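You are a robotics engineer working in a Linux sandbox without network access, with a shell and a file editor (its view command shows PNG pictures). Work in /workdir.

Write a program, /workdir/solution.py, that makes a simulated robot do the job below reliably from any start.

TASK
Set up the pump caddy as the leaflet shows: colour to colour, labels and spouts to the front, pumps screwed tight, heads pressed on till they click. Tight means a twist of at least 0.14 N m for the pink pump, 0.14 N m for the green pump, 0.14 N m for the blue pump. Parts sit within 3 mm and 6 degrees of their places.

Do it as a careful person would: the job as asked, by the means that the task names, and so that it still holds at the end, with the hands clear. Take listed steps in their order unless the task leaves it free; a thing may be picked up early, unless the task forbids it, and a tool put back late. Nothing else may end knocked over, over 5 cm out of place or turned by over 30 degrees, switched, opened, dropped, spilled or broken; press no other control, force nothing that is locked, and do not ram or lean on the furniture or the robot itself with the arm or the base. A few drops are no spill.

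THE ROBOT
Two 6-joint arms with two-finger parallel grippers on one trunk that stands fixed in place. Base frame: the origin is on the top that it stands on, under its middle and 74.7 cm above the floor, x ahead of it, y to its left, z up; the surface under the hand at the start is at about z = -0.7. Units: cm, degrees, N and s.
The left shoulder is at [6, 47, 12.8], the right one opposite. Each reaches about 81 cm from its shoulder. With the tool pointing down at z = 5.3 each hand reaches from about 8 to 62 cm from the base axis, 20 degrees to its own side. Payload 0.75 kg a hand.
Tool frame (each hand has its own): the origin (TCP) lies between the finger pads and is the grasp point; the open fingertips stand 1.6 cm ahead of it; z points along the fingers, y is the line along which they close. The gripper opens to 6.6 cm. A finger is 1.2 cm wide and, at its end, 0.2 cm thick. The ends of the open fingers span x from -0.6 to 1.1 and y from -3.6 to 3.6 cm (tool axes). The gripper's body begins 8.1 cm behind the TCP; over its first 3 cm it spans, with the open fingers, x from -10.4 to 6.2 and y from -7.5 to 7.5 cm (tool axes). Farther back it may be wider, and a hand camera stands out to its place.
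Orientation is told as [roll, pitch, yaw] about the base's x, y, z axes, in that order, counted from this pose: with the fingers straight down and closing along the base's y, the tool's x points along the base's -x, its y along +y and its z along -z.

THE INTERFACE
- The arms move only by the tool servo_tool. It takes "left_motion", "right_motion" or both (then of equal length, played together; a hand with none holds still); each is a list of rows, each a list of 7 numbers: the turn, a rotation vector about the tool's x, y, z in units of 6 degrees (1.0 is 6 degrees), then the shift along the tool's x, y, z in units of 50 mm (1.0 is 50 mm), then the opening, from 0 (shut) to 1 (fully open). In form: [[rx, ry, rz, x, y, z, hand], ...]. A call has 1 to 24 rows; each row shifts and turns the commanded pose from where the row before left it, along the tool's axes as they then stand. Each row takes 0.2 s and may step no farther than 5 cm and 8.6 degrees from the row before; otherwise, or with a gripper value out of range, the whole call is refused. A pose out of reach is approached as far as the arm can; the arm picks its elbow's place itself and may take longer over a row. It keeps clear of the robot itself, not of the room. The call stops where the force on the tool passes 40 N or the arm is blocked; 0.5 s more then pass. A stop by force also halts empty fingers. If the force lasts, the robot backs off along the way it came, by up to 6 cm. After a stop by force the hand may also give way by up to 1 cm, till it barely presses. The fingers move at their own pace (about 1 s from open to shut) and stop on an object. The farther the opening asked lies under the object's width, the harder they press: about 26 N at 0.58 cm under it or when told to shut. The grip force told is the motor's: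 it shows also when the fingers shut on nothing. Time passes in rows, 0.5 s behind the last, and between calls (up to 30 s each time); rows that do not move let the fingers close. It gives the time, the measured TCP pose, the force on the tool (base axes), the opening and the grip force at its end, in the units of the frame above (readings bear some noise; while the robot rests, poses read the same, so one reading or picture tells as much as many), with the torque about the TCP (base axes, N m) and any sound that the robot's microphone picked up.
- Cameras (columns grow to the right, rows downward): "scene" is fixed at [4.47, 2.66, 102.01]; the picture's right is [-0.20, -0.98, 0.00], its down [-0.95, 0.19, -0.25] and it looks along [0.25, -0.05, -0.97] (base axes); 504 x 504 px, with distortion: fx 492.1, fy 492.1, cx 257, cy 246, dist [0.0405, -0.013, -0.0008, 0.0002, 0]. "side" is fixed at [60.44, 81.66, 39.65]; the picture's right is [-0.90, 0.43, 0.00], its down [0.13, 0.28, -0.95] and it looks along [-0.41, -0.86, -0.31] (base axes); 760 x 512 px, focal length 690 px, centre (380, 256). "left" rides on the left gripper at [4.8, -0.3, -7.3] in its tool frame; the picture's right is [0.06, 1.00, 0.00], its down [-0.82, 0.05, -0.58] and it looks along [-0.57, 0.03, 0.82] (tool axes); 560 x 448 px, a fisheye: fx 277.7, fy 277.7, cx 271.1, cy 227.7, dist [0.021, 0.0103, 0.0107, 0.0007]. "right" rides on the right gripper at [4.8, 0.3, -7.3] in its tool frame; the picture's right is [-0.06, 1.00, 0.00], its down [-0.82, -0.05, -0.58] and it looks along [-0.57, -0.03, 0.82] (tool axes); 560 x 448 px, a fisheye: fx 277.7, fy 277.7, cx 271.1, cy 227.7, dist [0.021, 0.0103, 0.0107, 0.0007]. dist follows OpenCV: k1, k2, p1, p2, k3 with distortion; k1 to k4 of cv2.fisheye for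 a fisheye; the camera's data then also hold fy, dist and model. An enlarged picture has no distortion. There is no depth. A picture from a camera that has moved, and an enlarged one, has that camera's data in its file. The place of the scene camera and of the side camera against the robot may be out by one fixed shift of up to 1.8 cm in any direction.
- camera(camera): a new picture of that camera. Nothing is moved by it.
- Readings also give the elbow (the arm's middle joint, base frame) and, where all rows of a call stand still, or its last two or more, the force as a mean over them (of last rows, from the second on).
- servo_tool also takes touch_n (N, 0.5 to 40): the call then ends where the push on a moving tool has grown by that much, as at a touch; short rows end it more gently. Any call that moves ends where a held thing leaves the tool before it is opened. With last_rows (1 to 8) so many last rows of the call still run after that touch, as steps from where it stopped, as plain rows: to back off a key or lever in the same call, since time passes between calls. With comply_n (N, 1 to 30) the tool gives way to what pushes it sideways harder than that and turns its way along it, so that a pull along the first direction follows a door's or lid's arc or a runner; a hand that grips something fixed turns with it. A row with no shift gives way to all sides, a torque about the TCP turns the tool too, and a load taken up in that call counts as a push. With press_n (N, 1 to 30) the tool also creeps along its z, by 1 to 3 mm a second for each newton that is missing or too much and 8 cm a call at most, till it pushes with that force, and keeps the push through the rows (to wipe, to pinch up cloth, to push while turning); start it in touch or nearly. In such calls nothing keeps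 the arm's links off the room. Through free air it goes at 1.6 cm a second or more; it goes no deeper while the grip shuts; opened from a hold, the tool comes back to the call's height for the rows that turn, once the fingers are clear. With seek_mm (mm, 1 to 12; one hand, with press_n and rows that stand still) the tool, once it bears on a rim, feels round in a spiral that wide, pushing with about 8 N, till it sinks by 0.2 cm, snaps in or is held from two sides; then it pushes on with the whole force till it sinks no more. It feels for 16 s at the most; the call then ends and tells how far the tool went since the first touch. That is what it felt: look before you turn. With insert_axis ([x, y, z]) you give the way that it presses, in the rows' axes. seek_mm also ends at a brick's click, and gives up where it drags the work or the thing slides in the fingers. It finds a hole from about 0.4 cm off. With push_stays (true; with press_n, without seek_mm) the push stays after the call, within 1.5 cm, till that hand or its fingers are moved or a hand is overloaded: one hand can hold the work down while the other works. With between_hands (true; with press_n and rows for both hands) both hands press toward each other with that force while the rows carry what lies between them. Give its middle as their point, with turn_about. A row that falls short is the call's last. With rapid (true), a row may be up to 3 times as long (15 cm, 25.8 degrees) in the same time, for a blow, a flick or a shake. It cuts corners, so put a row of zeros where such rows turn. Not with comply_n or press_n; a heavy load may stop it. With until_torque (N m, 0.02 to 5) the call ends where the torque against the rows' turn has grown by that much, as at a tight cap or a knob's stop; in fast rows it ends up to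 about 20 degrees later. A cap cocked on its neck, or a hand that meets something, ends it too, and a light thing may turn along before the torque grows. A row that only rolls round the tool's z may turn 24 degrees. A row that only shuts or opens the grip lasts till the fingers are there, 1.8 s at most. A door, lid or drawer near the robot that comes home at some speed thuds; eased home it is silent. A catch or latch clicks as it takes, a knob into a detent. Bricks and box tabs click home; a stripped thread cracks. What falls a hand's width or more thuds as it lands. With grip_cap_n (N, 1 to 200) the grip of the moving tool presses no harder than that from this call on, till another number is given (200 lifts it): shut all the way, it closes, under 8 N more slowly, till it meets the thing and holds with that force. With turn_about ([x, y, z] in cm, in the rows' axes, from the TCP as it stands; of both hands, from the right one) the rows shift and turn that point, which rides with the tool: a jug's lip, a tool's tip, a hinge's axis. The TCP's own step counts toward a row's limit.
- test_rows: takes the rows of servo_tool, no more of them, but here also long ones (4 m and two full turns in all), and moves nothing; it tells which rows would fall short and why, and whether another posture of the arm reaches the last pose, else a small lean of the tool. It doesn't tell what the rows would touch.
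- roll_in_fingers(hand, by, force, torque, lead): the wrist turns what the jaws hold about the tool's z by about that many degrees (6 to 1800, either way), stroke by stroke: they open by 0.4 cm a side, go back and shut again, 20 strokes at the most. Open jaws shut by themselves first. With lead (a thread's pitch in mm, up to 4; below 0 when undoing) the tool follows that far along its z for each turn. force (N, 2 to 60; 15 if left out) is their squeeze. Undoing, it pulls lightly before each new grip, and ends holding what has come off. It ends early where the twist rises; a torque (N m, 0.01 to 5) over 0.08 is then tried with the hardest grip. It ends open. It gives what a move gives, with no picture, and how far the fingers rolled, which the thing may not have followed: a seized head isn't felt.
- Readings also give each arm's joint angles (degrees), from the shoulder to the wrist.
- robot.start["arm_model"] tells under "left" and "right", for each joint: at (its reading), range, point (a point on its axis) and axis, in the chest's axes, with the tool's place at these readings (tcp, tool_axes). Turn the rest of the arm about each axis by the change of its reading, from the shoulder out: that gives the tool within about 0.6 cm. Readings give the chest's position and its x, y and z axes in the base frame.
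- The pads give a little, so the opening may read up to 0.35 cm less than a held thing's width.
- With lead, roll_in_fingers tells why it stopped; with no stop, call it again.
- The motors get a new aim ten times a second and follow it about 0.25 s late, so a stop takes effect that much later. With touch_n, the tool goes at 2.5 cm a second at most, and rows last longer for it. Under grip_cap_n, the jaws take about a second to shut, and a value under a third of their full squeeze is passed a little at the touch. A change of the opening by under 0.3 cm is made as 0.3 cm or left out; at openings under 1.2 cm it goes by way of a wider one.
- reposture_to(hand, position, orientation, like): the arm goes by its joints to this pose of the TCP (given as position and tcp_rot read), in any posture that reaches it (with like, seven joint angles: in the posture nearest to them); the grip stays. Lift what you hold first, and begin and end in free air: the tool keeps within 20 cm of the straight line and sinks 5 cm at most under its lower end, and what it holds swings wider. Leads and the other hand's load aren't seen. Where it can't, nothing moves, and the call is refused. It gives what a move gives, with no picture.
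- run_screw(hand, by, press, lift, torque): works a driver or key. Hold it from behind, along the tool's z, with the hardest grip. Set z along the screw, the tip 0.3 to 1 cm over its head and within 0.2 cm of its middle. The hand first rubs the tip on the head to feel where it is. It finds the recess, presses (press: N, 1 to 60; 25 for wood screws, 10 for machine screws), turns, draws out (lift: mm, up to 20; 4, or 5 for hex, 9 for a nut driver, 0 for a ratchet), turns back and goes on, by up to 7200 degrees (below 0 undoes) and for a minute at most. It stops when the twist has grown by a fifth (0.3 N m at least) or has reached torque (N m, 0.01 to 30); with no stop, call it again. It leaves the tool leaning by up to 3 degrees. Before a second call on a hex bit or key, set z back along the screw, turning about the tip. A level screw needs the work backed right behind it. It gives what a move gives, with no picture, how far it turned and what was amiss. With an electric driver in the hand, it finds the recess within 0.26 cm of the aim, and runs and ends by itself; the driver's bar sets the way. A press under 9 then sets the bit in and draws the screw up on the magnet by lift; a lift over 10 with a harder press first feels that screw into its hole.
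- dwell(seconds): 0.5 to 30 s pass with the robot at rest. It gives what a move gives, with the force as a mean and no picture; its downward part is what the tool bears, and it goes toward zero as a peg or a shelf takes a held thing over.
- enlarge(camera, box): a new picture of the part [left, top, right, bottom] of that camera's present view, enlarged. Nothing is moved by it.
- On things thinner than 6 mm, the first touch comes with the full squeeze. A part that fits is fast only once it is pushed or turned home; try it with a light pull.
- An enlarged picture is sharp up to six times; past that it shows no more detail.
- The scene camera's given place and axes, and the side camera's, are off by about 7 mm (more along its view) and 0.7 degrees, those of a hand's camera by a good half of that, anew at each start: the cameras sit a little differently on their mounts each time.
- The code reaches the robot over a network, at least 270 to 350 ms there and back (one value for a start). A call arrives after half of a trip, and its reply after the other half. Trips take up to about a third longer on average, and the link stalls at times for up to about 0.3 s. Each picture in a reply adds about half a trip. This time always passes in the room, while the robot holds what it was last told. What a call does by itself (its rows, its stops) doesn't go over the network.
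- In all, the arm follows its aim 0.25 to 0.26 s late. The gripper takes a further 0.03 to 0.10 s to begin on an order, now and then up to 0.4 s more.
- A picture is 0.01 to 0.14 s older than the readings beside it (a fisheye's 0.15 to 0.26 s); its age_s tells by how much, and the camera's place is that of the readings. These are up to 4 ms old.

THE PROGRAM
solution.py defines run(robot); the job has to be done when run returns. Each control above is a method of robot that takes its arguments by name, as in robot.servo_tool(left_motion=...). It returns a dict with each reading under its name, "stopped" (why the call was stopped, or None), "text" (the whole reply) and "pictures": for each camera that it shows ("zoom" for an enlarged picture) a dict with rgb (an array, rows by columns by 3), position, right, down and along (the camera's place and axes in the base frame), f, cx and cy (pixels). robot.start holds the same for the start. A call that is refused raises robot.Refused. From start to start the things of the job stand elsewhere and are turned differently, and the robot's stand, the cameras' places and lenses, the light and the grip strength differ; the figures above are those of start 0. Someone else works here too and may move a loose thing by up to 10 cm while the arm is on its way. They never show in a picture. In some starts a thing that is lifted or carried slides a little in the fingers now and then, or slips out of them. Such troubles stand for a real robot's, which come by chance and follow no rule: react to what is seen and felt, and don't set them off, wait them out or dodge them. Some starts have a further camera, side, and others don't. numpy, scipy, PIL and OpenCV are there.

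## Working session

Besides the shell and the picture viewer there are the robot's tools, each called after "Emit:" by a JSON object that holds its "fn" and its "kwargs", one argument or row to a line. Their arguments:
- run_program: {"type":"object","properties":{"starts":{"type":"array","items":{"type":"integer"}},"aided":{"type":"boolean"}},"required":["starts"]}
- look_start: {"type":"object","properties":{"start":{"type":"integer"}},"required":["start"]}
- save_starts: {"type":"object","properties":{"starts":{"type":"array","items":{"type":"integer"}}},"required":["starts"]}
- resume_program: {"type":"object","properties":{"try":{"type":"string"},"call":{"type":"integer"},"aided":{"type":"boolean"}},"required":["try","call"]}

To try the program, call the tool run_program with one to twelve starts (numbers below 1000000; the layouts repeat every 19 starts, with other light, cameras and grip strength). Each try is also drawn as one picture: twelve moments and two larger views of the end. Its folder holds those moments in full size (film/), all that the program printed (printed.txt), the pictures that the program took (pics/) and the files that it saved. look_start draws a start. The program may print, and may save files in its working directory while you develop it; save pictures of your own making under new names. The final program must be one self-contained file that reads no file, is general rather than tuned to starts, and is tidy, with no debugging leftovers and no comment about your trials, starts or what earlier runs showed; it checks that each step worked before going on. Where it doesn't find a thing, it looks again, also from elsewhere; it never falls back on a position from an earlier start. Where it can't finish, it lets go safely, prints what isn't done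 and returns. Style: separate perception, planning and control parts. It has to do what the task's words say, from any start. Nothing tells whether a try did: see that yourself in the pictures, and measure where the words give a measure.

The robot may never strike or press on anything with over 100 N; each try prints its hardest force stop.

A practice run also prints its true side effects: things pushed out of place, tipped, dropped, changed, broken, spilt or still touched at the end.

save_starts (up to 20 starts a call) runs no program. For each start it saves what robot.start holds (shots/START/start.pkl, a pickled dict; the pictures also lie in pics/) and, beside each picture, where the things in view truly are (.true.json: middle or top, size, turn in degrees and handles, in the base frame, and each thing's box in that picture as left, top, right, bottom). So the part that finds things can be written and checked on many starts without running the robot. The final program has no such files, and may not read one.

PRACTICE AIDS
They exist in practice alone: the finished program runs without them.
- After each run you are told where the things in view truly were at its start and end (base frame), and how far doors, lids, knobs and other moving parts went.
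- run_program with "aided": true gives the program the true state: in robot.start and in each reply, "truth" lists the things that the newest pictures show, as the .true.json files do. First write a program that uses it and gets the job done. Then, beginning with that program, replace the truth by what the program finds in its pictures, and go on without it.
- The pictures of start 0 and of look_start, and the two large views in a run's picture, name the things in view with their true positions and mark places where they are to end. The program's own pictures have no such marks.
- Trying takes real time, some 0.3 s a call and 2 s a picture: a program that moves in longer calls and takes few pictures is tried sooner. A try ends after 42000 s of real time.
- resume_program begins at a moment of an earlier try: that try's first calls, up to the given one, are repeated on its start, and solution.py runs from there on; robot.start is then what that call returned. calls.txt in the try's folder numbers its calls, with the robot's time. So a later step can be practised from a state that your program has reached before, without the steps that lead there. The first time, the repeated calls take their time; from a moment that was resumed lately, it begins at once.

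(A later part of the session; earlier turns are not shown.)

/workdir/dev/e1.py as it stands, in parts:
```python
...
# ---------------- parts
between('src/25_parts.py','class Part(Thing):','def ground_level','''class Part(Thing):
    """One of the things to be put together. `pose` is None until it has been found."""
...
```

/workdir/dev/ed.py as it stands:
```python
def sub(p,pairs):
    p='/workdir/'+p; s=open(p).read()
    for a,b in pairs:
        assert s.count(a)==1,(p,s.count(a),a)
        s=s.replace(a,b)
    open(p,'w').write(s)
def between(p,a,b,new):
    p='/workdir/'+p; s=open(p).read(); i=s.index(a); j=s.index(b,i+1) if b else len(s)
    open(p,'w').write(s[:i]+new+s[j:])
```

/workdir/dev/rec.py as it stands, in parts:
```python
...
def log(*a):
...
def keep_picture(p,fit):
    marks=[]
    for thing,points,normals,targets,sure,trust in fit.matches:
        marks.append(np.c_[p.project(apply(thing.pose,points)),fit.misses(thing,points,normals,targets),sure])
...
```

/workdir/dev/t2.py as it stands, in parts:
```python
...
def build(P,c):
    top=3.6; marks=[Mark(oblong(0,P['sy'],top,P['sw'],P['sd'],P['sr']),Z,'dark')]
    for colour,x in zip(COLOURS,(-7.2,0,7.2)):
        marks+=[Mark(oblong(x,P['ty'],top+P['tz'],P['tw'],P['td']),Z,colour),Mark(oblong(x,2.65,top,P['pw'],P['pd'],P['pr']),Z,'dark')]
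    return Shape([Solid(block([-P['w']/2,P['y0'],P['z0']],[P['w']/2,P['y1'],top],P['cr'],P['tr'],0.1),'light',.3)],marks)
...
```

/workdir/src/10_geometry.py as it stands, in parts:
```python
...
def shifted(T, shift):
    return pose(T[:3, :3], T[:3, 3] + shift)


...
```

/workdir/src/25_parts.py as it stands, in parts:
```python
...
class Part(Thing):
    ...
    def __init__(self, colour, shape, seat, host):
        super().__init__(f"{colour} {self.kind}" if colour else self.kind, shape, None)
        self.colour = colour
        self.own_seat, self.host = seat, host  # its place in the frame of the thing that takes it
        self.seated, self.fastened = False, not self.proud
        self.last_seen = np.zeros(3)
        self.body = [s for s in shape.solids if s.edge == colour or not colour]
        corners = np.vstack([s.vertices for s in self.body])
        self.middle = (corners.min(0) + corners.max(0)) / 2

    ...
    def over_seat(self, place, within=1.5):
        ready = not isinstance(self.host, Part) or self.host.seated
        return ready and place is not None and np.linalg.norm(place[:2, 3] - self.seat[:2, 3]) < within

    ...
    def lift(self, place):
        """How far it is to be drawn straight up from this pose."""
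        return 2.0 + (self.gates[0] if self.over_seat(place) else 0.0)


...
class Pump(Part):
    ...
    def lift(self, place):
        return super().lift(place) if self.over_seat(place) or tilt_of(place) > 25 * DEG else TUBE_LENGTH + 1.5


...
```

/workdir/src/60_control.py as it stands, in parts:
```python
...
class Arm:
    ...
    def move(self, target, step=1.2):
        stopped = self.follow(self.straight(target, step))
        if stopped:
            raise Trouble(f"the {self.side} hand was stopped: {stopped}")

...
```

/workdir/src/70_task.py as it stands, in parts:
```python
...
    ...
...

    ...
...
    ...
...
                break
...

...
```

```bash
'''),('''def aimed_view(''','''def plan_on_seat(arms, world, part, grips, rolled=None):
    """The arm and the grip for working on a part in its seat; if `rolled` is given, with the wrist turned so far."""
    space, options = Space(world.obstacles(part, part.host)), []
    for arm, grip in itertools.product(arms, grips):
        postures = [arm.solve(backed(part.pose @ grip.tool, back)) for back in (0, part.approach)]
        cost = sum(map(strain, postures)) / 2 + grip.cost + 0.3 * is_parked(arm)
        if cost < math.inf:
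            room = min(arm_clearance(arm, space, q, opening_for(part, grip)) for q in postures)
            cost += 0 if rolled is None else abs(postures[0] @ arm.kinematics.roll - rolled) / 30
            options += [(cost + max(0, 1 - room), arm, grip)] if room > 0.1 else []
    if not options:
        raise Trouble(f"no arm gets at the {part.name} in its place")
    return min(options, key=lambda option: option[0])[1:]


def far_seats_first(parts):
    """An order in which the hand need not reach over the parts that it has already put in."""
    source = np.mean([part.last_seen for part in parts], axis=0)
    return sorted(parts, key=lambda part: -np.linalg.norm(part.seat[:3, 3] - source))


def aimed_view('''),('''SAFE_LEVEL = BOTTLE_HEIGHT + 2.5
''','''SAFE_LEVEL = BOTTLE_HEIGHT + 2.5
PARKED = np.array([-24.0, -25.0, 105.0, 0.0, 100.0, -24.0])  # each arm beside its own shoulder, out of the view


def is_parked(arm):
    return abs(arm.q - PARKED).max() < 8
''')])
between('src/50_planning.py','def plan_views(',None,'''View = collections.namedtuple("View", "cost arm posture eye")


def plan_views(arms, world, target, slopes, distance, margin=2.5):
    """The views that the hand cameras can get of a point, from these slopes in degrees."""
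    space, views = Space(world.obstacles()), []
    for arm, azimuth, slope in itertools.product(arms, np.arange(0, 360, 20) * DEG, slopes):
        tool = aimed_view(arm, target, azimuth, slope * DEG, distance)
        q = arm.solve(tool)
        if strain(q) < math.inf and arm_clearance(arm, space, q, FULL_OPENING) > margin:
            views.append(View(strain(q) + 0.6 * is_parked(arm), arm, q, apply(tool, arm.calibration.mount[:3, 3])))
    return views


def apart(views, count):
    """The first of the views that lie well apart from one another."""
    chosen = []
    for view in views:
        if len(chosen) < count and all(np.linalg.norm(view.eye - other.eye) > 9 for other in chosen):
            chosen.append(view)
    return chosen
''')
E
python3 e1.py && cat > ../src/70_task.py <<'E'


# ======================================================================================
# The job: getting about and looking
# ======================================================================================

class Station:
    """The arms and the cameras at the work place."""

    SEARCH_POINTS = ((0, 0), (18, 4), (-18, 4), (0, 14), (0, -13), (-34, 6), (33, 4), (20, -12), (-20, -12))

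    def __init__(self, robot):
        self.robot = robot
        self.arms = [Arm(robot, side) for side in SIDES]
        self.scene = SceneCamera(robot)
        self.world, self.eyes = None, {}

    def go(self, arm, goal, margin=2.0):
        """Brings an arm to a posture, with the other arm out of the way."""
        if goal is None:
            raise Trouble(f"the {arm.side} arm cannot reach there")
        for other in self.arms:
            if other is not arm and goal is not PARKED:
                self.park(other)
        arm.travel(plan_route(arm, self.world, goal, margin))
        arm.correction = np.eye(4)

    def park(self, *arms):
        for arm in arms:
            if not is_parked(arm):
                self.go(arm, PARKED)

    def survey(self):
        self.park(*self.arms)
        self.scene.survey()

    def prepare(self):
        for arm in self.arms:
            arm.travel([q for q in (raised(arm, arm.q, 26), PARKED) if q is not None])
        self.world = self.scene.find_caddy() or self.scene.find_caddy()
        if self.world is None:
            raise Trouble("the caddy is not to be seen")
        self.scene.survey()
        for arm in self.arms:
            arm.calibration = Calibration(arm.kinematics, self.world.base, arm.told_mount)
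            self.eyes[arm] = HandCamera(self.robot, arm, self.world)
            self.calibrate(arm)
            self.world.base = arm.calibration.base

    def calibrate(self, arm):
        """Looks at the caddy from postures as unlike as may be, to learn how the arm's readings err."""
        eye, used, good = self.eyes[arm], [], 0
        while good < 6 and len(used) < 10:
            first = good == 0
            slopes, distance, margin = ((15, 30), 27, 3.9) if first else ((10, 28, 45, 60), 21, 2.5)
            views = plan_views([arm], self.world, CADDY_SIZE * Z, slopes, distance, margin)
            if not views:
                break
            view = max(views, key=lambda view: min([np.linalg.norm(view.posture - q) for q in used] + [90]) - 30 * view.cost)
            used.append(view.posture)
            self.go(arm, view.posture, margin - 0.4)
            picture = eye.shoot()
            if first:
                eye.fix_mount()
            if eye.first_fix() if first else eye.fix_hand():
                good += 1
                eye.white = picture.white if eye.white is None else eye.white
        log("calib", arm.calibration.values[:12], arm.calibration.values[12:18], arm.calibration.values[18:])
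        if good < 2:
            raise Trouble(f"the {arm.side} hand's camera does not make out the caddy")

    def look(self, arm):
        if arm.held and not arm.grips_load:
            raise Trouble(f"the {arm.held.name} has slipped from the fingers")
        self.eyes[arm].look()
        return self.eyes[arm]

    def look_from(self, view):
        view.arm.opening = FULL_OPENING
        self.go(view.arm, view.posture)
        return self.look(view.arm)

    def sight(self, arm, part, place):
        """Looks for a resting part near a pose and gives the pose that it has."""
        found = self.look(arm).locate(part, place)
        if found is None:
            part.lose()
            raise Trouble(f"the {part.name} is not where it was")
        part.note(found)
        return part.pose

    def search(self, part):
        """Looks for a lost part from above, and then with the hand cameras all over the work top."""
        self.survey()
        points = sorted(self.SEARCH_POINTS, key=lambda point: np.linalg.norm(point - part.last_seen[:2]))
        for point, count in [(part.last_seen[:2], 3)] + [(point, 1) for point in points]:
            views = plan_views(self.arms, self.world, np.r_[point, 4], (20, 45), 23) if part.pose is None else []
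            for view in apart(sorted(views, key=lambda view: view.cost), count):
                if part.pose is None:
                    self.look_from(view).search(part)
        if part.pose is None:
            raise Trouble(f"the {part.name} is not to be found")

    def find_label(self, bottle):
        """Looks at the sides of a standing bottle until it is known which one bears the label."""
        tried = []
        while not bottle.label_known and len(tried) < 5:
            middle = apply(bottle.pose, LABEL_HEIGHT * Z)
            unseen = np.array([bottle.pose[:3, :3] @ rot(Z * k * math.pi / 2) @ -Y
                               for k in np.flatnonzero(bottle.sides >= min(0, bottle.sides.max()))])
            points, others = middle + unseen * BOTTLE_WIDTH / 2, self.world.things(bottle)

            def gain(view):
                if any(np.linalg.norm(view.eye - point) < 6 for point in tried):
                    return 0
                return (ramp((unit(view.eye - points) * unseen).sum(1), 0.3, 0.5) * ~hidden(view.eye, points, others)).sum()

            views = [view for view in plan_views(self.arms, self.world, middle, (40, 52, 64), 20) if gain(view) > 0.5]
            if not views:
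                return
            view = max(views, key=lambda view: gain(view) - 0.3 * view.cost)
            tried.append(view.eye)
            view.arm.opening = FULL_OPENING
            self.go(view.arm, view.posture)
            self.sight(view.arm, bottle, bottle.pose)
            self.eyes[view.arm].read_label(bottle)

    def inspect(self, parts):
        """Looks at parts in the caddy from its front; at those that do not seem right, from elsewhere too."""
        middle = np.array([0, POCKET_Y, 7.0])
        views = plan_views(self.arms, self.world, middle, (45, 58), 22)
        for view in apart(sorted(views, key=lambda view: view.cost + 4 * unit(view.eye - middle)[1]), 3):
            eye, doubted = self.look_from(view), []
            for part in parts:
                found = eye.locate(part, part.pose, 0.15, 1.5)
                if found is not None:
                    part.note(found)
                    if isinstance(part, Bottle):
                        eye.read_label(part)
                log("inspect", part.name, found is not None, part.done, None if found is None else (found[:3, 3], "%.1f" % (yaw_of(found) / DEG)))
                doubted += [part] if found is None or not part.done else []
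            parts = doubted
            if not parts:
                return


# ======================================================================================
# The job: handling the parts
# ======================================================================================

class Fitter:
    """Takes the parts to their seats and fastens them there."""

    NUDGES = 0.15 * np.array([[0, 0, 0], [0, 0, 0], X, -X, Y, -Y])  # where to aim, try by try, at an opening
    WOUND_BACK, WOUND_ON, WRIST_END = -145.0, 131.0, 168.0  # the wrist's roll in screwing, degrees
    TWIST_RISE, TWIST_TIGHT, TWIST_FULL = 0.09, 0.2, 0.27  # N m as read, of which about 0.05 is the wrist's friction
    CLICK_FORCES = (13, 17, 21, 25, 29)  # N

    def __init__(self, station):
        self.station, self.arms, self.world = station, station.arms, station.world

    # ---- taking and leaving

    def close_in(self, arm, part, grip, place):
        """Brings the open fingers round a resting part, looking on the way. Gives the part's pose."""
        arm.opening = opening_for(part, grip)
        self.station.go(arm, arm.solve(backed(place @ grip.tool, part.approach)))
        place = self.station.sight(arm, part, place)
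        arm.move(backed(place @ grip.tool, part.approach - 1.5))
        place = self.station.sight(arm, part, place)
        if arm.push(backed(place @ grip.tool, 0.9)) > 0.6 or arm.push(place @ grip.tool) > 0.45:
            raise Trouble(f"the fingers met something on their way to the {part.name}")
        arm.settle(place @ grip.tool, shift=0.1, turn=1.0 * DEG, tries=3)
        return place

    def shut(self, arm, part, grip):
        arm.grip = grip
        arm.set_opening(0.0)
        log("gripped", part.name, arm.width, arm.reply[arm.side + "_grip_force"])
        if not arm.grips_load:
            raise Trouble(f"the fingers did not close on the {part.name}")

    def take(self, part, leg):
        arm = leg.arm
        place = self.close_in(arm, part, leg.grip, leg.start)
        self.shut(arm, part, leg.grip)
        arm.held, arm.hold, part.seated = part, inverse(arm.tool) @ place, False
        self.station.look(arm)
        arm.move(shifted(arm.tool, Z * part.lift(place)))

    def let_go(self, arm):
        """Opens the fingers, draws back and looks how the part has come to rest."""
        part = arm.held
        arm.relax()
        part.pose, arm.held = arm.load, None
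        arm.set_opening(opening_for(part, arm.grip))
        arm.move(backed(arm.tool, part.approach))
        self.station.sight(arm, part, part.pose)

    @staticmethod
    def over(arm, end, height):
        """The tool's pose that holds the load so high over a pose."""
        return shifted(end, Z * height) @ inverse(arm.hold)

    def hover(self, arm, end, height, leading=0.0):
        """Holds the load right over its goal, most exactly at the height `leading` on its axis."""
        target = self.over(arm, end, height)
        arm.move(target)
        reach = np.linalg.norm(arm.held.shape.vertices[:, :2], axis=1).max()
        arm.settle(target, apply(arm.hold, Z * leading), turn=np.array([0.7 * DEG, 0.7 * DEG, 0.04 / reach]))

    def set_down(self, arm, end):
        """Leaves the load in a resting pose."""
        lift = arm.held.lift(end)
        self.station.go(arm, arm.solve(self.over(arm, end, lift + 0.8)))
        self.station.look(arm)
        self.hover(arm, end, lift - 0.8)
        for height in (0.5, 0.0, -0.4, -0.8):
            if arm.push(self.over(arm, end, height)) > 0.25 + max(height, 0):
                break
        self.let_go(arm)

    # ---- putting in

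    def sink(self, arm, end, height):
        """Lowers the load to a height over its goal, pressing if it sticks. Tells whether it got there."""
        target = self.over(arm, end, height)
        arm.push(target)
        for share in (0.4, 1.0):
            if arm.tool[2, 3] - target[2, 3] > 0.2:
                arm.press(target, share * arm.held.seating_force, apply(arm.hold, arm.held.middle))
        log("sunk to", arm.load[:3, 3] - end[:3, 3], "of %.2f" % height)
        return arm.tool[2, 3] - target[2, 3] < 0.33

    def enter(self, arm, end, gate):
        """Brings the load into the opening that it meets at this height. Gives the pose of the seat as found."""
        part = arm.held
        leading = part.shape.vertices[:, 2].min() + part.gates[0] - gate
        for nudge in self.NUDGES:
            goal = shifted(end, nudge)
            arm.move(self.over(arm, goal, gate + 1.0))
            self.station.look(arm)
            self.hover(arm, goal, gate + 0.35, leading)
            if self.sink(arm, goal, max(gate - 0.65, part.proud - 0.05)):
                return goal
            arm.move(shifted(arm.tool, 0.6 * Z))
        raise Trouble(f"the {part.name} does not go in")

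    def insert(self, arm, end):
        """Puts the load in its seat."""
        part = arm.held
        turn, above = inverse(part.seat) @ end, self.over(arm, end, part.lift(end))
        if isinstance(part, Head):  # from right above, it would hide the stem
            above = shifted(above, 4 * above[:3, 1] * np.sign(above[:3, 1] @ (arm.shoulder - above[:3, 3])))
        self.station.go(arm, arm.solve(above))
        eye = self.station.look(arm)
        if isinstance(part.host, Part):
            found = eye.locate(part.host, part.host.pose, 0.1, 1.0)
            if found is not None:
                part.host.pose = shifted(part.host.pose, np.clip((found - part.host.pose)[:3, 3], -0.2, 0.2) * [1, 1, 0])
        end = part.seat @ turn
        for gate in part.gates:
            goal = self.enter(arm, end, gate)
        if not part.proud and not self.sink(arm, goal, -0.1):
            log("not home")
        if isinstance(part, Head):
            part.fastened = self.click(arm, self.over(arm, goal, 0.0), arm.hold[:3, 3])
        self.let_go(arm)
        log("inserted", part.name, part.seated, part.fastened, part.pose[:3, 3])

    # ---- fastening

    def click(self, arm, home, point):
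        """Presses ever harder until a click is heard."""
        arm.sounds = ""
        for force in self.CLICK_FORCES:
            if arm.press(home, force, point) or re.search("snap|click", arm.sounds) or arm.tool[2, 3] < home[2, 3] - 0.4:
                break
        return bool(re.search("snap|click", arm.sounds))

    def press_on(self, head):
        """Presses a head that sits on its stem home with the shut fingertips."""
        arm, grip = plan_on_seat(self.arms, self.world, head, head.pressing_grips)
        place = self.close_in(arm, head, grip, head.pose)
        touch = shifted(place @ grip.tool, Z * (HEAD_HEIGHT - grip.point[2]))
        arm.push(touch)
        clicked = self.click(arm, shifted(touch, -Z * head.height_over_seat), apply(inverse(grip.tool), grip.point))
        arm.relax()
        arm.move(backed(arm.tool, head.approach))
        arm.set_opening(FULL_OPENING)
        self.station.sight(arm, head, shifted(place, -Z * head.height_over_seat / 2))
        head.fastened = clicked or head.height_over_seat < 0.15

    def turn_spout(self, head):
        arm, grip = plan_on_seat(self.arms, self.world, head, head.twisting_grips)
        place = self.close_in(arm, head, grip, head.pose)
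        self.shut(arm, head, grip)
        arm.held, arm.hold = head, inverse(arm.tool) @ place
        arm.push(pose(position=place[:3, 3]) @ inverse(arm.hold))
        self.let_go(arm)

    def stroke(self, arm):
        """Turns the gripped collar on until it is tight or the wrist is at its end. Gives the greatest twist."""
        arm.press(arm.tool, 2.5, np.zeros(3))
        arm.roll(self.WOUND_ON - arm.rolled, 12.0, until_torque=self.TWIST_RISE)
        start, width, twist = arm.tool[:3, 3], arm.width, arm.twist
        log("stroke to %.0f twist %.2f" % (arm.rolled, arm.twist), start, arm.reply[arm.side + "_contact_force"], arm.width)
        for _ in range(10):
            free_run = arm.rolled > self.WOUND_ON - 3 and arm.twist < self.TWIST_RISE + 0.03
            slipping = np.linalg.norm(arm.tool[:3, 3] - start) > 0.25 or arm.width < width - 0.06
            if twist >= self.TWIST_FULL or free_run or slipping or arm.rolled > self.WRIST_END - 4:
                break
            arm.roll(4.0)
            twist = max(twist, arm.twist)
            log("  slice %.0f twist %.2f" % (arm.rolled, arm.twist), arm.tool[:3, 3] - start, arm.reply[arm.side + "_contact_force"], arm.width)
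        return twist

    def tighten(self, pump):
        """Screws a pump down until it holds the twist in two grips running and its collar is at the shoulder."""
        arm, grip = plan_on_seat(self.arms, self.world, pump, pump.twisting_grips, self.WOUND_BACK)
        place = self.close_in(arm, pump, grip, pump.pose)
        yaw, held_twist = yaw_of(place), False
        for _ in range(10):
            begin = arm.rolled
            self.shut(arm, pump, grip)
            tight = self.stroke(arm) >= self.TWIST_TIGHT
            turned = arm.rolled - begin
            arm.set_opening(opening_for(pump, grip))
            arm.roll(-turned)
            arm.reset_aim()
            place = level_pose(*self.station.sight(arm, pump, place)[:3, 3], yaw)
            log("STROKE turned %.0f tight %s height %.2f" % (turned, tight, pump.height_over_seat), place[:3, 3], truth_of(pump))
            pump.fastened = tight and held_twist and turned < 40 and pump.height_over_seat < 0.3
            if pump.fastened or not pump.seated:
                break
            held_twist = tight
            arm.settle(place @ grip.tool, shift=0.08, turn=np.array([0.7, 0.7, 5]) * DEG, tries=4)
        arm.move(backed(arm.tool, pump.approach))

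    def fasten(self, part):
        if isinstance(part, Pump):
            self.tighten(part)
        elif not part.faces_front:
            self.turn_spout(part)
        else:
            self.press_on(part)

    # ---- one part from where it lies to done

    def advance(self, part, setbacks):
        """Does the next thing that the part needs."""
        if part.pose is None:
            self.station.search(part)
        if isinstance(part, Bottle) and part.upright:
            self.station.find_label(part)
        if not part.seated:
            leg = GripPlanner(self.arms, self.world, part).plan(setbacks)
            log("LEG", part.name, leg.arm.side, "lean", leg.grip.lean, "at", leg.grip.point, "cost %.2f" % leg.cost, leg.final, leg.end[:3, 3])
            setbacks[leg.arm, leg.grip] += 0.4
            self.take(part, leg)
            (self.insert if leg.final else self.set_down)(leg.arm, leg.end)
        if part.seated and not part.done:
            self.fasten(part)

    def free_hand(self, arm):
        """After a mishap: puts back what the hand still holds, and draws the hand clear."""
        part = arm.held
        if part and arm.grips_load:
            with contextlib.suppress(Trouble):
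                if part.over_seat(arm.load) and not part.seated:
                    arm.move(shifted(arm.tool, Z * max(0.5, part.lift(arm.load) - (arm.load - part.seat)[2, 3])))
                if not part.seated:
                    self.set_down(arm, part.pose)
        if arm.held:
            if arm.grips_load:
                self.lower_to_rest(arm)
            part.pose, arm.held = arm.load, None
            part.lose()
        if not is_parked(arm):
            arm.set_opening(min(arm.width + 1.0, FULL_OPENING))
            for target in (backed(arm.tool, 4), backed(arm.tool, 2), shifted(arm.tool, 2 * Z)):
                with contextlib.suppress(Trouble):
                    arm.move(target)
                    break

    @staticmethod
    def lower_to_rest(arm):
        """Lowers the load onto whatever is under it."""
        with contextlib.suppress(Trouble):
            while apply(arm.load, arm.held.shape.vertices)[:, 2].min() > -BOARD_THICKNESS:
                if arm.push(shifted(arm.tool, -Z)) > 0.7:
                    break
            arm.relax()

    def install(self, part, attempts=6):
        setbacks = collections.Counter()
        for _ in range(attempts):
            if part.done:
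                return
            try:
                self.advance(part, setbacks)
            except Trouble as trouble:
                print(f"{part.name}: {trouble}")
                log("TROUBLE", part.name, trouble)
                for arm in self.arms:
                    self.free_hand(arm)
                self.station.survey()


def assemble(station):
    """Takes the leaflet's steps in their order, and goes on only when a step has worked."""
    fitter, world = Fitter(station), station.world
    for parts in world.steps:
        for _ in range(3):
            for part in far_seats_first(parts):
                fitter.install(part)
            station.inspect([part for part in parts if part.seated])
            if all(part.done for part in parts):
                break
        else:
            return


def run(robot):
    station = Station(robot)
    try:
        station.prepare()
        assemble(station)
        station.park(*station.arms)
    except Trouble as trouble:
        print(f"Stopped: {trouble}.")
    left = [part.name for part in station.world.parts if not part.done] if station.world else ["everything"]
    print("Not done: " + ", ".join(left) + "." if left else "The pump caddy is set up.")
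E
cat > rec.py <<'E'

import pickle,traceback
class Rec:
    def __init__(s,robot): s.r=robot; s.start=robot.start; s.Refused=robot.Refused; s.log=[('start',{},dict(robot.start))]; s.truth={}; s.note(robot.start); s.t=0; globals()['REC']=s
    def note(s,o):
        for t in o.get('truth') or []: s.truth[t['name']]=t
        s.t=o.get('time_s',getattr(s,'__dict__').get('t',0))
    def __getattr__(s,n):
        def f(**k):
            try: o=getattr(s.r,n)(**k)
            except s.Refused as e: log('REFUSED',n,str(e)[:200]); raise
            s.log.append((n,k,dict(o))); s.note(o)
            if o.get('heard'): log('HEARD',o['heard'])
            return o
        return f
    def save(s):
        chunk,size,k=[],0,0
        for e in s.log+[None]:
            if e is None or size>30e6: pickle.dump(chunk,open('log%02d.pkl'%k,'wb')); chunk,size,k=[],0,k+1
            if e is not None: chunk.append(e); size+=sum(p['rgb'].nbytes for p in (e[2].get('pictures') or {}).values())+6000
        pickle.dump(KEPT,open('kept.pkl','wb'))
np.set_printoptions(precision=2,suppress=True,linewidth=190,floatmode='fixed',sign=' ')
def rpy2R(rpy): return Rotation.from_euler('xyz',rpy,degrees=True).as_matrix()@FINGERS_DOWN
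def fmt(tw): return str(tw/np.r_[1,1,1,DEG,DEG,DEG])
KEPT=[]; REC=None; LOGFILE=open('log.txt','w')
def log(*a):
    print('[%d %.0f]'%(len(REC.log)-1,REC.t) if REC else '',*a,file=LOGFILE,flush=True)
def truth_of(part):
    n={'pink bottle':'pink shampoo bottle','green bottle':'green conditioner bottle','blue bottle':'blue body wash bottle','trough':'drip trough'}.get(part.name) or part.name.replace('head','pump head')
    t=REC.truth.get(n); return t and (t['centre'],t['yaw'],t['tilt'])
def keep_picture(p,fit):
    marks=[]
    for thing,points,normals,targets,sure,trust in fit.matches:
        marks.append(np.c_[p.project(apply(thing.pose,points)),fit.misses(thing,points,normals,targets),sure])
    KEPT.append(dict(call=len(REC.log)-1 if REC else 0,told=p.told,pose=p.pose,white=p.white,marks=np.vstack(marks) if marks else np.zeros((0,4)),things=[(t.name,t.pose,t.seen) for t in fit.things],
        priors=[(n,pr,c) for (n,_,c),pr in zip(fit.free,fit.priors)]))
_run=run
def run(robot):
    rb=Rec(robot)
    try: _run(rb)
    except Exception: log(traceback.format_exc()); print(traceback.format_exc()[-600:])
    finally: log('END'); rb.save()
E
python3 - <<'E'
import sys; sys.path.insert(0,'/workdir/dev')
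from ed import *
sub('dev/kv.py',[("return pickle.load(open(d+'/log.pkl','rb')),","return sum((pickle.load(open(f,'rb')) for f in sorted(glob.glob(d+'/log*.pkl'))),[]),")])
E
cd /workdir && cat dev/build.py && python3 dev/build.py dev/rec.py && python3 -c "import ast;ast.parse(open('solution.py').read())" && python3 -m pyflakes solution.py 2>&1 | head; cd dev && python3 route_test.py 4 17
```

```text
import glob,sys
parts=sorted(glob.glob('/workdir/src/*.py'))+sys.argv[1:]
open('/workdir/solution.py','w').write(''.join(open(p).read() for p in parts))
python3.13: No module named pyflakes
4 tt:L-15/0.6[23] bb:L15/1.0[33] gb:L-15/0.3[13] pb:L0/0.1[13] pp:R-30/1.4[122] gp:R-15/0.6[32] bp:R0/0.2[12] ph:R-15/5.6>[33]L-15/1.0[223] gh:R-15/1.3[122] bh:R0/0.5[23] 18s
17 tt:R-15/0.6[23] bb:L-60/4.5>[22!ROUTE]R0/0.0[223] gb:L0/0.0[113] pb:L0/0.0[13] pp:R-30/1.5[122] gp:R-15/0.8[32] bp:R0/0.3[12] ph:R-15/6.4>[23]L-15/0.6[223] gh:R-15/1.5[122] bh:R0/0.4[23] 22s
```

```bash
cd /workdir/dev && python3 - <<'E'
from ed import *
sub('src/25_parts.py',[("""        self.seated, self.fastened = False, not self.proud
""","""        self.seated = False  # whether the last look showed it in its seat
        self.caught = False  # whether a thread or a catch holds it there
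        self.fastened = not self.proud
""")])
sub('src/70_task.py',[("part.fastened = self.click(arm, self.over(arm, goal, 0.0), arm.hold[:3, 3])","part.fastened = part.caught = self.click(arm, self.over(arm, goal, 0.0), arm.hold[:3, 3])"),
("head.fastened = clicked or","head.fastened = head.caught = clicked or"),
("            pump.fastened = tight and","            pump.caught = pump.height_over_seat < pump.proud + 0.2\n            pump.fastened = tight and"),
("        if not part.seated:\n            leg =","        if not (part.seated or part.caught):\n            leg ="),
("        if part.seated and not part.done:","        if (part.seated or part.caught) and not part.done:"),
("""        if part and arm.grips_load:
            with contextlib.suppress(Trouble):
                if part.over_seat(arm.load) and not part.seated:
                    arm.move(shifted(arm.tool, Z * max(0.5, part.lift(arm.load) - (arm.load - part.seat)[2, 3])))
                if not part.seated:
                    self.set_down(arm, part.pose)
""","""        if part and arm.grips_load and not part.caught:
            with contextlib.suppress(Trouble):
                if part.over_seat(arm.load):
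                    arm.move(shifted(arm.tool, Z * max(0.5, part.lift(arm.load) - (arm.load - part.seat)[2, 3])))
                self.set_down(arm, part.pose)
""")])
E
cd /workdir && python3 dev/build.py dev/rec.py
```

```text
(no output)
```

Emit:
{"fn": "run_program", "kwargs": {
  "starts": [2,13,0,4],
  "aided": true
}}

```text
start 2: the program ran to its end; ended at 180 s after 100 calls; force stops 0; side effects: pumps drip is still touched; picture: runs/015_start2/film.png
truly, at the start (base frame, cm): pink shampoo bottle middle [49.3, 18.7, 6.0], turned 6.0 degrees; green conditioner bottle middle [20.2, 16.7, 6.0], turned 150.0 degrees; blue body wash bottle middle [41.4, 16.6, 6.0], turned 76.0 degrees; drip trough middle [42.8, -6.3, 1.7], turned -94.0 degrees; pink pump middle [23.5, -30.4, 6.9], turned -94.0 degrees; pink pump head middle [29.6, -22.9, 1.9], turned -94.0 degrees; green pump middle [37.5, -31.5, 6.9], turned -94.0 degrees; green pump head middle [22.6, -22.4, 1.9], turned -94.0 degrees; blue pump middle [30.5, -31.0, 6.9], turned -94.0 degrees; blue pump head middle [38.1, -21.4, 1.9], turned 134.0 degrees; pump caddy middle [28.4, -5.2, 2.5], turned -94.0 degrees; caddy work board middle [44.3, -6.4, 4.5], turned -94.0 degrees; caddy leaflet middle [61.6, -1.7, 14.0], turned -94.0 degrees; orange coupling middle [33.4, 36.2, 1.5], turned -102.0 degrees; blue pyjama shorts middle [27.6, -66.3, 3.1], its own corners (two of the hem, then the upper outer ends) [[26.2, -70.9, -0.1], [38.0, -71.2, 0.0], [40.2, -60.5, 0.3], [25.5, -56.8, 0.1]], the middle of its top edge [35.4, -64.7, 0.0], 19% lying open; green coupling middle [24.0, 36.9, 1.5], turned -102.0 degrees
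truly, at the end (base frame, cm): pink shampoo bottle middle [49.3, 18.7, 6.0], turned 6.0 degrees; green conditioner bottle middle [20.2, 16.7, 6.0], turned 150.0 degrees; blue body wash bottle middle [41.4, 16.7, 6.0], turned 76.0 degrees; drip trough middle [24.9, -5.1, 4.6], turned -95.0 degrees; pink pump middle [23.5, -30.4, 6.9], turned -94.0 degrees; pink pump head middle [29.6, -22.9, 1.9], turned -94.0 degrees; green pump middle [37.5, -31.5, 6.9], turned -94.0 degrees; green pump head middle [22.6, -22.4, 1.9], turned -94.0 degrees; blue pump middle [30.5, -31.0, 6.9], turned -94.0 degrees; blue pump head middle [38.1, -21.4, 1.9], turned 134.0 degrees; pump caddy middle [28.4, -5.2, 2.5], turned -94.0 degrees; caddy work board middle [44.3, -6.4, 4.5], turned -94.0 degrees; blue coupling middle [29.2, 42.6, 1.5], turned -102.0 degrees; pink coupling middle [38.5, 41.9, 1.5], turned -102.0 degrees; green coupling middle [24.0, 36.9, 1.5], turned -102.0 degrees; dosing pump middle [50.6, 60.8, 6.2], turned -94.0 degrees
trough: a move of the right arm was refused: row 1 steps farther than a row can; nothing moved
 File "solution.py", line 1810, in play
    rows = [[*np.round(np.r_[rot_vector(T[:3, :3]) / (6 * DEG), T[:3, 3] / 5], 9).tolist(),
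                             ~~~~~~~~~~^^^^^^^^^^^
  File "solution.py", line 54, in rot_vector
    return Rotation.from_matrix(matrix).as_rotvec()
           ~~~~~~~~~~~~~~~~~~~~^^^^^^^^
  File "scipy/spatial/transform/_rotation.pyx", line 1143, in scipy.spatial.transform._rotation.Rotation.from_matrix
ValueError: Non-positive determinant (left-handed or null coordinate frame) in rotation matrix 0: [[ 0.04 -0.10  0.01]
 [-0.10  0.22 -0.03]
 [ 0.01 -0.03  0.01]].

start 13: the program ran to its end; ended at 114 s after 56 calls; force stops 0; side effects: none; picture: runs/015_start13/film.png
truly, at the start (base frame, cm): pink shampoo bottle middle [12.4, 13.8, 4.7], turned -119.0 degrees; green conditioner bottle middle [39.8, 17.0, 5.6], turned -2.0 degrees; blue body wash bottle middle [35.8, 8.9, 5.6], turned -44.0 degrees; drip trough middle [36.9, -14.9, 1.4], turned -86.0 degrees; pink pump middle [14.9, -32.9, 6.6], turned -104.0 degrees; pink pump head middle [22.2, -26.5, 1.5], turned -104.0 degrees; green pump middle [28.4, -36.4, 6.6], turned -104.0 degrees; green pump head middle [15.4, -24.8, 1.5], turned -104.0 degrees; blue pump middle [21.7, -34.7, 6.6], turned -104.0 degrees; blue pump head middle [29.0, -28.2, 1.5], turned -104.0 degrees; blue coupling middle [32.9, 38.0, 1.2], turned -112.0 degrees; pink coupling middle [42.0, 35.8, 1.2], turned -112.0 degrees; dosing pump middle [57.1, 52.3, 5.8], turned -104.0 degrees; orange coupling middle [36.0, 31.1, 1.2], turned -112.0 degrees; green coupling middle [26.9, 33.4, 1.2], turned -112.0 degrees; inlet block middle [53.0, 30.7, 4.3], turned -104.0 degrees
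truly, at the end (base frame, cm): pink shampoo bottle middle [12.4, 13.8, 4.7], turned -119.0 degrees; green conditioner bottle middle [39.8, 17.0, 5.6], turned -2.0 degrees; blue body wash bottle middle [35.8, 8.9, 5.6], turned -44.0 degrees; drip trough middle [36.9, -14.9, 1.4], turned -86.0 degrees; pink pump middle [14.9, -32.9, 6.6], turned -104.0 degrees; pink pump head middle [22.2, -26.5, 1.5], turned -104.0 degrees; green pump middle [28.4, -36.4, 6.6], turned -104.0 degrees; green pump head middle [15.4, -24.8, 1.5], turned -104.0 degrees; blue pump middle [21.7, -34.7, 6.6], turned -104.0 degrees; blue pump head middle [29.0, -28.2, 1.5], turned -104.0 degrees; caddy work board middle [39.5, -12.9, 4.1], turned -104.0 degrees; pump caddy middle [24.0, -8.9, 2.2], turned -104.0 degrees; caddy leaflet middle [57.3, -11.1, 13.6], turned -104.0 degrees; blue coupling middle [32.9, 38.0, 1.2], turned -112.0 degrees; green coupling middle [26.9, 33.4, 1.2], turned -112.0 degrees; pink coupling middle [42.0, 35.8, 1.2], turned -112.0 degrees
t_between
    return np.r_[end[:3, 3] - start[:3, 3], rot_vector(end[:3, :3] @ start[:3, :3].T)]
                                            ~~~~~~~~~~^^^^^^^^^^^^^^^^^^^^^^^^^^^^^^^
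  File "solution.py", line 54, in rot_vector
    return Rotation.from_matrix(matrix).as_rotvec()
           ~~~~~~~~~~~~~~~~~~~~^^^^^^^^
  File "scipy/spatial/transform/_rotation.pyx", line 1143, in scipy.spatial.transform._rotation.Rotation.from_matrix
ValueError: Non-positive determinant (left-handed or null coordinate frame) in rotation matrix 0: [[ 0.00  0.00  0.00]
 [ 0.00  0.00  0.00]
 [ 0.00  0.00  0.00]].

start 0: the program ran to its end; ended at 991 s after 517 calls; force stops 0; side effects: pumps green pump is still touched; picture: runs/015_start0/film.png
truly, at the start (base frame, cm): pink shampoo bottle middle [31.1, 24.8, 5.4], turned -28.0 degrees; green conditioner bottle middle [39.6, 11.2, 5.4], turned -67.0 degrees; blue body wash bottle middle [42.5, 31.8, 2.6], turned 99.0 degrees; drip trough middle [43.8, -5.8, 1.2], turned -99.0 degrees; pink pump middle [22.7, -28.5, 6.4], turned -99.0 degrees; pink pump head middle [29.3, -21.4, 1.3], turned -99.0 degrees; green pump middle [36.5, -30.5, 6.4], turned -99.0 degrees; green pump head middle [22.4, -20.3, 1.3], turned -99.0 degrees; blue pump middle [29.6, -29.5, 6.4], turned -99.0 degrees; blue pump head middle [36.2, -22.4, 1.3], turned -99.0 degrees; pump caddy middle [29.4, -3.7, 2.0], turned -99.0 degrees; caddy work board middle [45.2, -6.1, 3.9], turned -99.0 degrees; caddy leaflet middle [62.8, -2.6, 13.4], turned -99.0 degrees; orange coupling middle [37.5, 37.3, 1.0], turned -106.0 degrees; green coupling middle [28.2, 38.7, 1.0], turned -106.0 degrees; inlet block middle [54.4, 38.6, 4.1], turned -99.0 degrees
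truly, at the end (base frame, cm): pink shampoo bottle middle [33.1, 3.0, 6.2], turned -101.0 degrees; green conditioner bottle middle [31.9, -4.1, 6.2], turned -98.0 degrees; blue body wash bottle middle [31.0, -11.1, 6.2], turned -99.0 degrees; drip trough middle [26.0, -3.1, 3.8], turned -99.0 degrees; pink pump middle [33.1, 3.0, 8.0], turned -31.0 degrees; pink pump head middle [29.3, -21.4, 1.3], turned -99.0 degrees; green pump middle [31.9, -4.3, 9.7], turned -1.0 degrees; green pump head middle [22.4, -20.3, 1.3], turned -99.0 degrees; blue pump middle [29.6, -29.5, 6.4], turned -99.0 degrees; blue pump head middle [36.2, -22.4, 1.3], turned -99.0 degrees; pump caddy middle [29.4, -3.7, 2.0], turned -99.0 degrees; caddy work board middle [45.2, -6.1, 3.9], turned -99.0 degrees; blue coupling middle [33.7, 43.9, 1.0], turned -107.0 degrees; caddy leaflet middle [62.8, -2.6, 13.4], turned -99.0 degrees; green coupling middle [28.2, 38.7, 1.0], turned -107.0 degrees; pink coupling middle [43.0, 42.5, 1.0], turned -107.0 degrees
trough: the fingers met something on their way to the trough
trough: the fingers met something on their way to the trough
trough: the fingers did not close on the trough
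trough: the fingers did not close on the trough
trough: the fingers did not close on the trough
trough: the fingers did not close on the trough
trough: a move of the left arm was refused: 180264038.1875 is not a number from -30 to 30
trough: the fingers did not close on the trough
trough: the fingers did not close on the trough
trough: the fingers did not close on the trough
trough: the fingers did not close on the trough
trough: the fingers did not close on the trough
blue bottle: a move of the right arm was refused: -4060.366081732 is not a number from -30 to 30
green bottle: a move of the left arm was refused: row 1 steps farther than a row can; nothing moved
pink bottle: a move of the left arm was refused: row 1 steps farther than a row can; nothing moved
t_between
    return np.r_[end[:3, 3] - start[:3, 3], rot_vector(end[:3, :3] @ start[:3, :3].T)]
                                            ~~~~~~~~~~^^^^^^^^^^^^^^^^^^^^^^^^^^^^^^^
  File "solution.py", line 54, in rot_vector
    return Rotation.from_matrix(matrix).as_rotvec()
           ~~~~~~~~~~~~~~~~~~~~^^^^^^^^
  File "scipy/spatial/transform/_rotation.pyx", line 1143, in scipy.spatial.transform._rotation.Rotation.from_matrix
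ValueError: Non-positive determinant (left-handed or null coordinate frame) in rotation matrix 0: [[ 0.00 -0.00  0.00]
 [-0.00  0.00 -0.00]
 [ 0.00 -0.00  0.00]].

start 4: the program ran to its end; ended at 127 s after 54 calls; force stops 0; side effects: pumps drip is still touched; picture: runs/015_start4/film.png
truly, at the start (base frame, cm): pink shampoo bottle middle [44.1, 30.8, 6.0], turned -133.0 degrees; green conditioner bottle middle [23.8, 29.1, 6.0], turned -144.0 degrees; blue body wash bottle middle [41.2, 16.8, 6.0], turned 163.0 degrees; drip trough middle [45.6, -3.9, 1.8], turned 132.0 degrees; pink pump middle [29.4, -25.3, 7.0], turned -87.0 degrees; pink pump head middle [34.2, -18.8, 1.9], turned 12.0 degrees; green pump middle [43.4, -24.5, 7.0], turned -87.0 degrees; green pump head middle [27.5, -17.4, 1.9], turned -87.0 degrees; blue pump middle [36.4, -24.9, 7.0], turned -87.0 degrees; blue pump head middle [41.5, -16.6, 1.9], turned -87.0 degrees; pump caddy middle [31.1, 0.3, 2.6], turned -87.0 degrees; caddy work board middle [47.0, 1.2, 4.5], turned -87.0 degrees; caddy leaflet middle [63.6, 8.1, 14.0], turned -87.0 degrees; orange coupling middle [30.7, 42.1, 1.6], turned -95.0 degrees; green coupling middle [21.3, 41.6, 1.6], turned -95.0 degrees; blue pyjama shorts middle [38.0, -60.3, 3.2], its own corners (two of the hem, then the upper outer ends) [[37.2, -65.1, 0.0], [49.0, -63.9, 0.0], [49.8, -52.9, 0.3], [34.7, -51.2, 0.2]], the middle of its top edge [45.5, -57.7, 0.0], 19% lying open
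truly, at the end (base frame, cm): pink shampoo bottle middle [44.1, 30.8, 6.0], turned -133.0 degrees; green conditioner bottle middle [23.8, 29.1, 6.0], turned -144.0 degrees; blue body wash bottle middle [41.2, 16.8, 6.0], turned 163.0 degrees; drip trough middle [45.7, -4.1, 1.8], turned 132.0 degrees; pink pump middle [29.4, -25.3, 7.0], turned -87.0 degrees; pink pump head middle [34.2, -18.8, 1.9], turned 12.0 degrees; green pump middle [43.4, -24.5, 7.0], turned -87.0 degrees; green pump head middle [27.5, -17.4, 1.9], turned -87.0 degrees; blue pump middle [36.4, -24.9, 7.0], turned -87.0 degrees; blue pump head middle [41.5, -16.6, 1.9], turned -87.0 degrees; caddy work board middle [47.0, 1.2, 4.5], turned -87.0 degrees; pump caddy middle [31.1, 0.3, 2.6], turned -87.0 degrees; caddy leaflet middle [63.6, 8.1, 14.0], turned -87.0 degrees; blue pyjama shorts middle [38.0, -60.3, 3.2], its own corners (two of the hem, then the upper outer ends) [[37.2, -65.1, 0.0], [49.0, -63.9, 0.0], [49.8, -52.9, 0.3], [34.7, -51.2, 0.2]], the middle of its top edge [45.5, -57.7, 0.0], 19% lying open
] - start[:3, 3], rot_vector(end[:3, :3] @ start[:3, :3].T)]
                                            ~~~~~~~~~~^^^^^^^^^^^^^^^^^^^^^^^^^^^^^^^
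  File "solution.py", line 54, in rot_vector
    return Rotation.from_matrix(matrix).as_rotvec()
           ~~~~~~~~~~~~~~~~~~~~^^^^^^^^
  File "scipy/spatial/transform/_rotation.pyx", line 1143, in scipy.spatial.transform._rotation.Rotation.from_matrix
ValueError: Non-positive determinant (left-handed or null coordinate frame) in rotation matrix 0: [[ 1.18e+10 -7.64e+10 -2.67e+11]
 [-4.29e+10  2.79e+11  9.72e+11]
 [-1.22e+11  7.93e+11  2.77e+12]].
```

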